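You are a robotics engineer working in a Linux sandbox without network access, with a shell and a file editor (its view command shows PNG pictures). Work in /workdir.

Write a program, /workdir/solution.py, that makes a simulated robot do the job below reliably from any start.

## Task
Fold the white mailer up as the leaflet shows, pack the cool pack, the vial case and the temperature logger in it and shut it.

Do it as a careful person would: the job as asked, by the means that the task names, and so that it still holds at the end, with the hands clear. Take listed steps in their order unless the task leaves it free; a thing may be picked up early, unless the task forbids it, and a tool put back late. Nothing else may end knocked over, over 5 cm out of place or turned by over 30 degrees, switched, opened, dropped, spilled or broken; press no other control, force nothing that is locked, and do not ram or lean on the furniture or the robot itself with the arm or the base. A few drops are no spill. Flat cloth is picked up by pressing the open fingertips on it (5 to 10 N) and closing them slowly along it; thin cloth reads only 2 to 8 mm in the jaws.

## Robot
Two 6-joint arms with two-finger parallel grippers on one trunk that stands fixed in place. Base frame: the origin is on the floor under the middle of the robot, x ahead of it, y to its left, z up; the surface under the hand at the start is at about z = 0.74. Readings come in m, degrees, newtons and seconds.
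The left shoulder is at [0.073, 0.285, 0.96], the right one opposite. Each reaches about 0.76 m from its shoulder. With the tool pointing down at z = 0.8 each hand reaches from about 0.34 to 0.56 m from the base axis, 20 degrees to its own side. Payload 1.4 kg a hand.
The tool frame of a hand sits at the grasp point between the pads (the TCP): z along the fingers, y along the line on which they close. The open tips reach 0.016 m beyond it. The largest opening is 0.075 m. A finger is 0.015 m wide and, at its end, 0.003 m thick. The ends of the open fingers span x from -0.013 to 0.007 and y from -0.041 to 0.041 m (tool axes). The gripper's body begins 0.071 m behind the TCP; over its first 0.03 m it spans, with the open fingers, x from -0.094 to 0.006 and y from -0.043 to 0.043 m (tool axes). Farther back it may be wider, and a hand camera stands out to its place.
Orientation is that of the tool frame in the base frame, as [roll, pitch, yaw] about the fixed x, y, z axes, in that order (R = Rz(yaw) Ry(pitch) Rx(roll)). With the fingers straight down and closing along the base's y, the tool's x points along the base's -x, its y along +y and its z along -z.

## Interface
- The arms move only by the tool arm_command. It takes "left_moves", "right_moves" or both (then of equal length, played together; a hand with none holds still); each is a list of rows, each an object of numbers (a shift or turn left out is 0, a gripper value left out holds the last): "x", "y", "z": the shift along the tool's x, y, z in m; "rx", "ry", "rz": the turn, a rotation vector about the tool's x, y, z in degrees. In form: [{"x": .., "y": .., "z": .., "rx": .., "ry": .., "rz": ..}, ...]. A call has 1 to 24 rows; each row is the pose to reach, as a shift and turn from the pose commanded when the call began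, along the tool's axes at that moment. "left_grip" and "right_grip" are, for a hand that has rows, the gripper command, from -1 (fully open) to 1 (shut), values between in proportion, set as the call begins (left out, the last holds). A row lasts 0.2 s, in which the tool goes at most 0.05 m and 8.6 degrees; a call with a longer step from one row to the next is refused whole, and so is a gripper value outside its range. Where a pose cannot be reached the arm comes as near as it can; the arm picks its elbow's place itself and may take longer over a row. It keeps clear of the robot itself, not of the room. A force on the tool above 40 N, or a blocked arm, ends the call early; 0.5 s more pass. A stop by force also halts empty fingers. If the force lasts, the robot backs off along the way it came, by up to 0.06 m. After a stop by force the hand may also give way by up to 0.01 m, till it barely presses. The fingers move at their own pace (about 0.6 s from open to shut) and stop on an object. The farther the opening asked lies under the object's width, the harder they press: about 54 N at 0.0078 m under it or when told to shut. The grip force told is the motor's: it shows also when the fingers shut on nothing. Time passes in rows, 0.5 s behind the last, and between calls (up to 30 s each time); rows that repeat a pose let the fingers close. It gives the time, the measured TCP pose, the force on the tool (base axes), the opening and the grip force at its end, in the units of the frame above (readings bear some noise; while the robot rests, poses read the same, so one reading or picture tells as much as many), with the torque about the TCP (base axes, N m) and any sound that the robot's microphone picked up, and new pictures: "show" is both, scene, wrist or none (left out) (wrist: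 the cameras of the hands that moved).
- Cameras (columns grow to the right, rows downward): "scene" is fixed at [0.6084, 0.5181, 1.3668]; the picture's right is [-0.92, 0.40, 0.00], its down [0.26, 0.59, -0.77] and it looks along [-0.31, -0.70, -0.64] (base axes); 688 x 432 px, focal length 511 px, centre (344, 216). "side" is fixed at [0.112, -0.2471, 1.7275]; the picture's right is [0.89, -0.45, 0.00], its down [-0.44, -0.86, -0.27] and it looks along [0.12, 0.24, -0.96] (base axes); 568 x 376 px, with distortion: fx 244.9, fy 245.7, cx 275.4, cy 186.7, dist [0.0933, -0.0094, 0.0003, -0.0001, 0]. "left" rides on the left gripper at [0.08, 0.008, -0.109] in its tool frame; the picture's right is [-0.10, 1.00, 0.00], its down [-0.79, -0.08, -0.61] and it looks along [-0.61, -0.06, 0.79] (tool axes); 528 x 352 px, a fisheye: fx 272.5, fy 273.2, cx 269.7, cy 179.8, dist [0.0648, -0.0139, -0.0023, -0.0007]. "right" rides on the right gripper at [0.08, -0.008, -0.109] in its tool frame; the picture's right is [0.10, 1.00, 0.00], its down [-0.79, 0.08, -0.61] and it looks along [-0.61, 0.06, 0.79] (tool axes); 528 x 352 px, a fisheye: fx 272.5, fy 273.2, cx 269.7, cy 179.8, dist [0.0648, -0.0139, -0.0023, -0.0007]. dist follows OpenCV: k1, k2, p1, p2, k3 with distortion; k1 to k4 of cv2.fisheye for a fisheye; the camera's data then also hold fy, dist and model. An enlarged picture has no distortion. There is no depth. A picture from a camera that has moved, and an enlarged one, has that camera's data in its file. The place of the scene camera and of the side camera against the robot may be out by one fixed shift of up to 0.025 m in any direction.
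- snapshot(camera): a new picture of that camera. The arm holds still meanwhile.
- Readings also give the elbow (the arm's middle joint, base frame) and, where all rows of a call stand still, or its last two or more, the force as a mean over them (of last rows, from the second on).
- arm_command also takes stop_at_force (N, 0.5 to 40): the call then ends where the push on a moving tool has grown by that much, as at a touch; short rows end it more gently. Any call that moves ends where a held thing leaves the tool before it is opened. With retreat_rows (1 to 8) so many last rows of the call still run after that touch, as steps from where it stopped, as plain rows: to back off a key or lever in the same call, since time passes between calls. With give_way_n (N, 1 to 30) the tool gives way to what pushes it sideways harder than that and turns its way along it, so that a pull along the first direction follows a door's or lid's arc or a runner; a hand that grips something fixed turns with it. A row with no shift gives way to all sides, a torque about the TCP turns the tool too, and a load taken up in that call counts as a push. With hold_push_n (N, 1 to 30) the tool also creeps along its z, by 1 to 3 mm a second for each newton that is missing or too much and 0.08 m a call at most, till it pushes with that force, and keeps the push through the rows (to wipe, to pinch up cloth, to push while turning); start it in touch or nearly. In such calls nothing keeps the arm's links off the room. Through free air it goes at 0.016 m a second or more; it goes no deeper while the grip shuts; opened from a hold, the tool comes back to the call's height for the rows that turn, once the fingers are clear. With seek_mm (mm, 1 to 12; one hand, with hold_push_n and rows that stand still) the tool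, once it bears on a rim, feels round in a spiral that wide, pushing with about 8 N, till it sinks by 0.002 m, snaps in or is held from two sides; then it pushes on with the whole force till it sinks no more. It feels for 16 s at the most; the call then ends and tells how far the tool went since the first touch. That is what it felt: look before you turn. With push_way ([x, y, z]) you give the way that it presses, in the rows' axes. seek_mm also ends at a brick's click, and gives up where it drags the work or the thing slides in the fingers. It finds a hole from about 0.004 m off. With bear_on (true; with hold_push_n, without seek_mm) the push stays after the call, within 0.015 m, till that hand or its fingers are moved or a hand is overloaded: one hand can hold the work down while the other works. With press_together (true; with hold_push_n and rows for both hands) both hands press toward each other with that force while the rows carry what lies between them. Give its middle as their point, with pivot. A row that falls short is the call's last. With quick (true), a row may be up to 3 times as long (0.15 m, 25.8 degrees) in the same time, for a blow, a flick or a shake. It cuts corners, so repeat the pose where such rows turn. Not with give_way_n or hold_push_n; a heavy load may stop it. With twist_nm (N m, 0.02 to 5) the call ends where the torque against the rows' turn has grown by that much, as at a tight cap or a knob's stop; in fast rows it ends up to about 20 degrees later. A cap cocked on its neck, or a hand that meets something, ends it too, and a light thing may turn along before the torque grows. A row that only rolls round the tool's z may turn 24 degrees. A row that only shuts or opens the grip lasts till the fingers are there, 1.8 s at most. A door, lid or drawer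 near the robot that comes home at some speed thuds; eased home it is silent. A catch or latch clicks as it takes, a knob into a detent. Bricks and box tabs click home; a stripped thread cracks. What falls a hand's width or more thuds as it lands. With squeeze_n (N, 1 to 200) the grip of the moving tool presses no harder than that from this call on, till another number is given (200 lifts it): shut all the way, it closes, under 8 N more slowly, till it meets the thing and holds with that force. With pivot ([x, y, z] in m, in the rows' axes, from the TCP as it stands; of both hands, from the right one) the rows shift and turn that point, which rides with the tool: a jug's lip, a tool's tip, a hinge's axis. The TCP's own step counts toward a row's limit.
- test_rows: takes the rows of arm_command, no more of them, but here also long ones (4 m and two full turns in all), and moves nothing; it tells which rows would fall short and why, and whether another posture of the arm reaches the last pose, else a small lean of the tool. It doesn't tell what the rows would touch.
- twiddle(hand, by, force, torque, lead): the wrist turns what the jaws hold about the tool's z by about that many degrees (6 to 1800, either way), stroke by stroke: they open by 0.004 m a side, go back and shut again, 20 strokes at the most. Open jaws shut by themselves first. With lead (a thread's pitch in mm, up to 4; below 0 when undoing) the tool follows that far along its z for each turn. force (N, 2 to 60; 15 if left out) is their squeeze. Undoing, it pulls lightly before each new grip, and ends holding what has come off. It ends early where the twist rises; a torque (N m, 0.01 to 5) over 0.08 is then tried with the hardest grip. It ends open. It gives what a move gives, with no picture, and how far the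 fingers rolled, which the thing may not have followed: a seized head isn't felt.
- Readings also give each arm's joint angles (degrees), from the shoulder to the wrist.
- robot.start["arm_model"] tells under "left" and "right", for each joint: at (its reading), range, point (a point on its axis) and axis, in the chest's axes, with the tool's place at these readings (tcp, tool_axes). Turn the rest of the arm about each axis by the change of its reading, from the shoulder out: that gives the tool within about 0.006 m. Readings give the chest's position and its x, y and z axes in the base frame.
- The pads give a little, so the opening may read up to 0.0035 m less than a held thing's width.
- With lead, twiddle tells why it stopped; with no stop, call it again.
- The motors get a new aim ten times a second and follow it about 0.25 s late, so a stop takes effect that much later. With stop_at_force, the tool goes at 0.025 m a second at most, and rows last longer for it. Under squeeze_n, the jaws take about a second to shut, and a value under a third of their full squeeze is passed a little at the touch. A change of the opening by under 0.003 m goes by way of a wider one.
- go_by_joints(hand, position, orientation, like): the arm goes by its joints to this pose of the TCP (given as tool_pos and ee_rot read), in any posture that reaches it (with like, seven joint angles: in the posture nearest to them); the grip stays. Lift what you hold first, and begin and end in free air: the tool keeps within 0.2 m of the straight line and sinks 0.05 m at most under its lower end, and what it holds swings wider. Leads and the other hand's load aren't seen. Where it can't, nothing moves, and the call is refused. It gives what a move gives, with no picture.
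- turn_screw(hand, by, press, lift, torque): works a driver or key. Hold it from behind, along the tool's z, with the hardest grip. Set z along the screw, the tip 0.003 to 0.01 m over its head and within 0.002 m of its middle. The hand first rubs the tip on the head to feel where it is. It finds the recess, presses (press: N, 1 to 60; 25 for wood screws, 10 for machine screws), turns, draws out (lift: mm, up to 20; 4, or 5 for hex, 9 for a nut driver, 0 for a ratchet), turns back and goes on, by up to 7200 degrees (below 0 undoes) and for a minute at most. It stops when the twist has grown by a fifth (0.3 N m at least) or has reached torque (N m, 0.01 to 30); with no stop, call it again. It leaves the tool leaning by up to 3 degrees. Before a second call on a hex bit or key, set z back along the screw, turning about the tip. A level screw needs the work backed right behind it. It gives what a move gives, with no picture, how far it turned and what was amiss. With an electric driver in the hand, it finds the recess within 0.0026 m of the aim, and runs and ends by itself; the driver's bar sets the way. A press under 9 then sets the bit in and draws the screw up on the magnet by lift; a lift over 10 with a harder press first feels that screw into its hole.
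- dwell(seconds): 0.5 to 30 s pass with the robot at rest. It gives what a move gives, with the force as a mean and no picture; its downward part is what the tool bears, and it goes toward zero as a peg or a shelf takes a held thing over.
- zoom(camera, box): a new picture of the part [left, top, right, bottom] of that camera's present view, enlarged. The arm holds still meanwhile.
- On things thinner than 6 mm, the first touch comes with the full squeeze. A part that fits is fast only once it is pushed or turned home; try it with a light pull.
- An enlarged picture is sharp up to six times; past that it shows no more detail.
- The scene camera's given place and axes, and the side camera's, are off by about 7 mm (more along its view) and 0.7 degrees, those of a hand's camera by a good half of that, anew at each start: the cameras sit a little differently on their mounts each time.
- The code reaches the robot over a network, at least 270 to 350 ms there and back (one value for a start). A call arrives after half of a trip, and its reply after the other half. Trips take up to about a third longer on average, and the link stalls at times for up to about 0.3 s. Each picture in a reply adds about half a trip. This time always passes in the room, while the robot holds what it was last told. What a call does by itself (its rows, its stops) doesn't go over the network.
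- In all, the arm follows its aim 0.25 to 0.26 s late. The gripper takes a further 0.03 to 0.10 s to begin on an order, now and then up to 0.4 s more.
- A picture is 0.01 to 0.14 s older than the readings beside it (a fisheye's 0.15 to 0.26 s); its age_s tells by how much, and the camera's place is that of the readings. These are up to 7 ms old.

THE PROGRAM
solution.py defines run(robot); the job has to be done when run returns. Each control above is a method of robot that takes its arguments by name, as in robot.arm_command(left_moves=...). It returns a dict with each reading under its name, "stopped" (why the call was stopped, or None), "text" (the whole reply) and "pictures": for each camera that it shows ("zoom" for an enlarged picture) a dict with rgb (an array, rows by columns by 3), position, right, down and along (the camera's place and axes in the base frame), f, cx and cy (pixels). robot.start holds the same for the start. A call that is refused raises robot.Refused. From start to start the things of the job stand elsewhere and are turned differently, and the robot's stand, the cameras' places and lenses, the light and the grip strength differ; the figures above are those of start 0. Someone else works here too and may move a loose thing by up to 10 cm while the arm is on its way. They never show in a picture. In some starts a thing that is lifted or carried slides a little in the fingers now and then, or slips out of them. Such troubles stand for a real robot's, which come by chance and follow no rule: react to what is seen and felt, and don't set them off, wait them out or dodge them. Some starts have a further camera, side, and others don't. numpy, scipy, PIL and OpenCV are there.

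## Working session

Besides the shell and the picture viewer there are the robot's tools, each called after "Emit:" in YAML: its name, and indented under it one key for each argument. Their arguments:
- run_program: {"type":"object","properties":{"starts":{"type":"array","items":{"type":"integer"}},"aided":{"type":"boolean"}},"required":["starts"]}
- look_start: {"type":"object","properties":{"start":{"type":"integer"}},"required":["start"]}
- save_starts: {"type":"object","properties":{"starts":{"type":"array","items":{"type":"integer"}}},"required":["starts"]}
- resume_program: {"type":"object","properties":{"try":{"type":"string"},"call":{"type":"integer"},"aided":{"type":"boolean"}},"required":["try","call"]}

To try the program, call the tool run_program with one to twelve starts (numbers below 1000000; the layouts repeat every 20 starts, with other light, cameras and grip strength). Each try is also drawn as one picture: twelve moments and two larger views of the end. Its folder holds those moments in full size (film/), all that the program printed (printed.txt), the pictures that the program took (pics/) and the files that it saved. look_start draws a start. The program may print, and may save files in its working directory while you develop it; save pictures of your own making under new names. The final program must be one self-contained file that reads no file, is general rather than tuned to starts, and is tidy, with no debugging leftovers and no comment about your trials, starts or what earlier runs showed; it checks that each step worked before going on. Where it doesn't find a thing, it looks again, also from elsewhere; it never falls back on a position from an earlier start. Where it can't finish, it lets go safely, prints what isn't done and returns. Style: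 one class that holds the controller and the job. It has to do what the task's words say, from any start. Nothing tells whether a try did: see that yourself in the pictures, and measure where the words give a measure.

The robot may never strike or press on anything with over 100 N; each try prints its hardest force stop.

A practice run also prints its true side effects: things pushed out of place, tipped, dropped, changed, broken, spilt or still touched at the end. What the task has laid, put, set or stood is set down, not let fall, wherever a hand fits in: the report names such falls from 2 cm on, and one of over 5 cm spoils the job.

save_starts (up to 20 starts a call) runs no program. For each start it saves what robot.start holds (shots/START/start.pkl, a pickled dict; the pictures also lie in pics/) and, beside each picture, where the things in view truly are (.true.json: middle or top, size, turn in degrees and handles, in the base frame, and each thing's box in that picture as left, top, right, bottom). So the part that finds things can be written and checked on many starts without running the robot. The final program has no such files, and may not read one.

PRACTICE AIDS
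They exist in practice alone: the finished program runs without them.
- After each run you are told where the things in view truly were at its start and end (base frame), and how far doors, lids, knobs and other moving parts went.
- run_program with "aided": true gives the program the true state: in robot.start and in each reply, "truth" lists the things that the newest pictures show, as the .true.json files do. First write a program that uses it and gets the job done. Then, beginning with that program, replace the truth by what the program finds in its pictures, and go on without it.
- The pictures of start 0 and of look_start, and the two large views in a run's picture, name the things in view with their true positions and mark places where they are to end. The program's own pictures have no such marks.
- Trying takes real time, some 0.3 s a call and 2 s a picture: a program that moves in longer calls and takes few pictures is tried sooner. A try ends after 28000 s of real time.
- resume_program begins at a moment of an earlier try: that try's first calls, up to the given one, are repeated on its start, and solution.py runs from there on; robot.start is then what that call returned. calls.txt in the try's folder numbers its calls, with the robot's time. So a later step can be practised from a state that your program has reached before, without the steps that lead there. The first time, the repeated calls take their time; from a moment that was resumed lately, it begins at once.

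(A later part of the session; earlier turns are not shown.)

View /tmp/ends071.png

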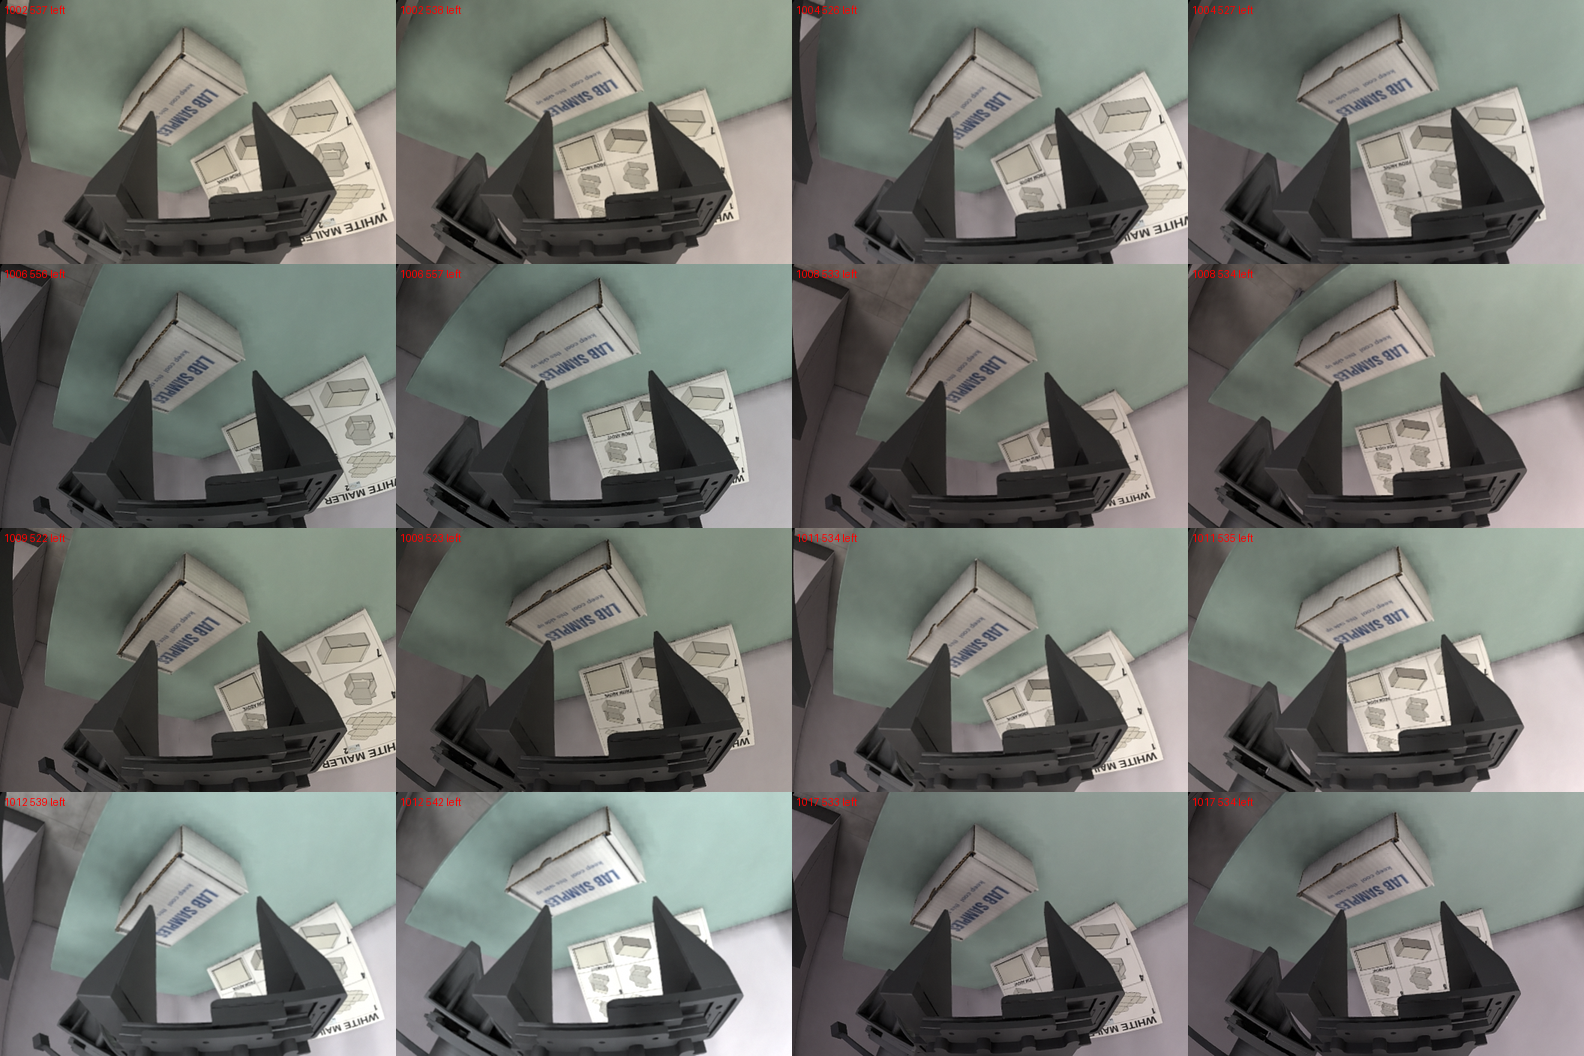

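View /tmp/pre071.png

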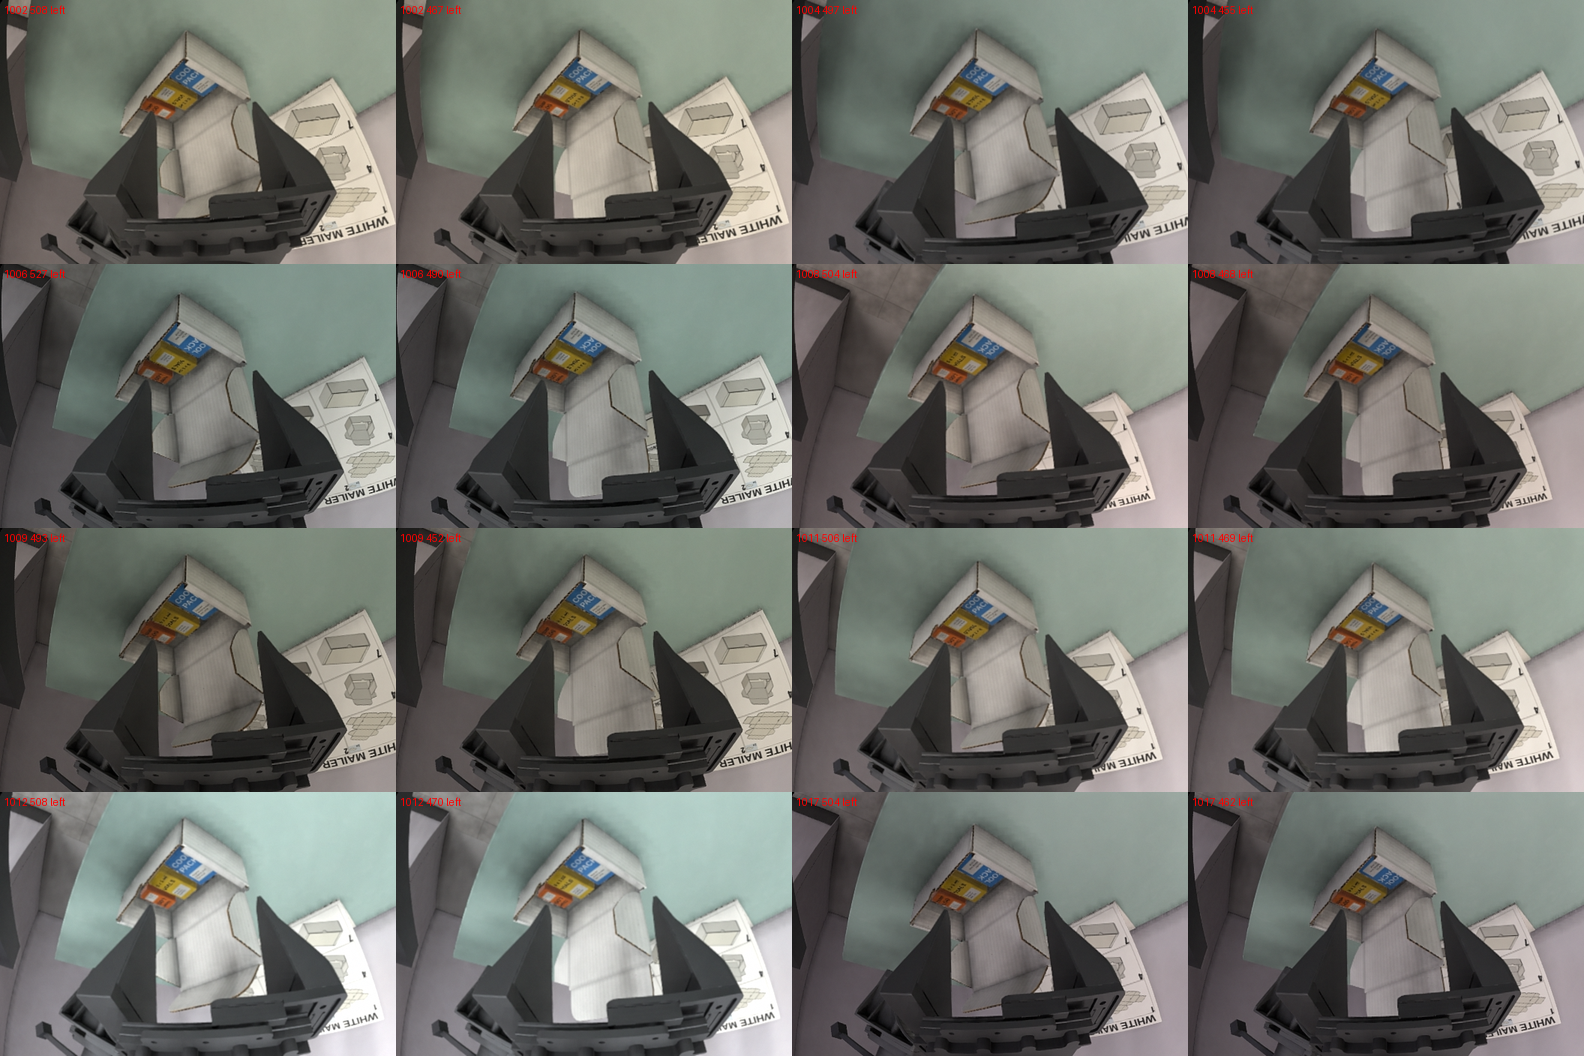

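```bash
cd /workdir && cmp solution.py main_070.py && for d in runs/070_start* runs/071_start*; do cmp -s $d/solution.py solution.py || echo "differs $d"; echo "$d $(wc -l < $d/calls.txt) calls: $(grep -v '^The mailer is folded' $d/printed.txt | tr '\n' '|')"; done; sed -n 1900,1967p solution.py
```

```text
runs/070_start1000 546 calls: Trying again for a lifted lid: stopped in row 1 (right hand): the force on the tool passed its limit at 40 N (the readings are from after the stop); the commanded pose is now the measured one|
runs/070_start1001 463 calls: 
runs/070_start1003 500 calls: Trying again for a packed cool pack: stopped in row 9 (left hand): the held thing left the tool; the commanded pose is now the measured one|
runs/070_start1005 453 calls: 
runs/070_start1007 477 calls: 
runs/070_start1010 494 calls: 
runs/070_start1013 485 calls: 
runs/070_start1014 482 calls: 
runs/070_start1015 495 calls: 
runs/070_start1016 481 calls: 
runs/070_start1018 482 calls: 
runs/070_start1019 445 calls: 
runs/071_start1002 485 calls: 
runs/071_start1004 473 calls: 
runs/071_start1006 501 calls: 
runs/071_start1008 481 calls: 
runs/071_start1009 470 calls: 
runs/071_start1011 483 calls: Trying again for a packed vial case: stopped in row 7 (right hand): the held thing left the tool; the commanded pose is now the measured one|
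runs/071_start1012 488 calls: 
runs/071_start1017 481 calls: 
    def lock_side(self, hand):
        """Sets the front and back walls upright first, since they or their ears would else bar the inner wall."""
        if self.stands(hand) and self.attempt > 2:  # still up after all that rocking, its tab has gone home unheard
            self.latched.add(hand)
            return
        for _ in range(0 if self.is_locked(OTHER[hand]) else 3):
            leaning = [wall for wall, most in (("front", 90.3), ("back", 99)) if not 84 < self.angles[wall] < most]
            if not leaning:
                break
            self.move(hand, self.home(hand))
            for wall in leaning:
                self.right_wall(OTHER[hand], wall)
            self.look(dict.fromkeys(leaning, 87))
        self.latched.discard(hand)
        self.holding(self.fold_side, hand)

    def lock_sides(self):
        for hand in HANDS:
            expected = dict.fromkeys([f"{hand} wall", f"{hand} top", f"{hand} inner", *WALLS], 88)
            self.achieve(f"a locked {hand} side", lambda: self.is_locked(hand), expected, self.station(),
                         self.lock_side, hand, tries=5)

    def pack_all(self):
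        for name in SLOTS:
            self.achieve(f"a packed {name}", lambda: name in self.packed, {}, self.station(), self.pack, name, tries=6)

    def turn_wings(self):
        for hand in HANDS:
            self.achieve(f"a folded {hand} wing", self.beyond(82, hand + " wing"), {hand + " wing": 88}, self.station(),
                         self.holding, self.fold_wing, hand)

    def turn_flaps(self):
        self.turn_wings()
        self.achieve("a folded tuck flap", self.beyond(42, "tuck"), {"tuck": 50, "lid": self.angles["lid"]},
                     self.station(), self.holding, self.fold_tuck, "right")

    def shut(self):
        def attempt():
            if self.angles["lid"] < 20:  # a flap may have been knocked back since it was folded
                self.turn_flaps()
            self.shut_lid("right")

        self.achieve("a shut lid", lambda: self.angles["back"] + self.angles["lid"] > 170, {"lid": 90, "tuck": 88},
                     self.station(), attempt)

    def do_job(self):
        steps = {"making room": self.prepare,
                 "lifting the lid": self.lift_lid,
                 "lifting the walls' edges": self.pry_walls,
                 "raising the front and back walls": self.raise_walls,
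                 "turning the ears in": self.turn_ears,
                 "locking the side walls": self.lock_sides,
                 "packing": self.pack_all,
                 "folding the wings and the tuck flap": self.turn_flaps,
                 "shutting the lid": self.shut}
        for number, step in enumerate(steps.values()):
            try:
                step()
            except (RuntimeError, self.robot.Refused) as trouble:
                print(f"Stopped: {trouble}. Not done: {', '.join(list(steps)[number:])}.")
                self.clear_hands()
                return
        self.play({hand: [self.home(hand)] for hand in HANDS})
        print("The mailer is folded, packed and shut.")


def run(robot):
    Packer(robot).do_job()
```

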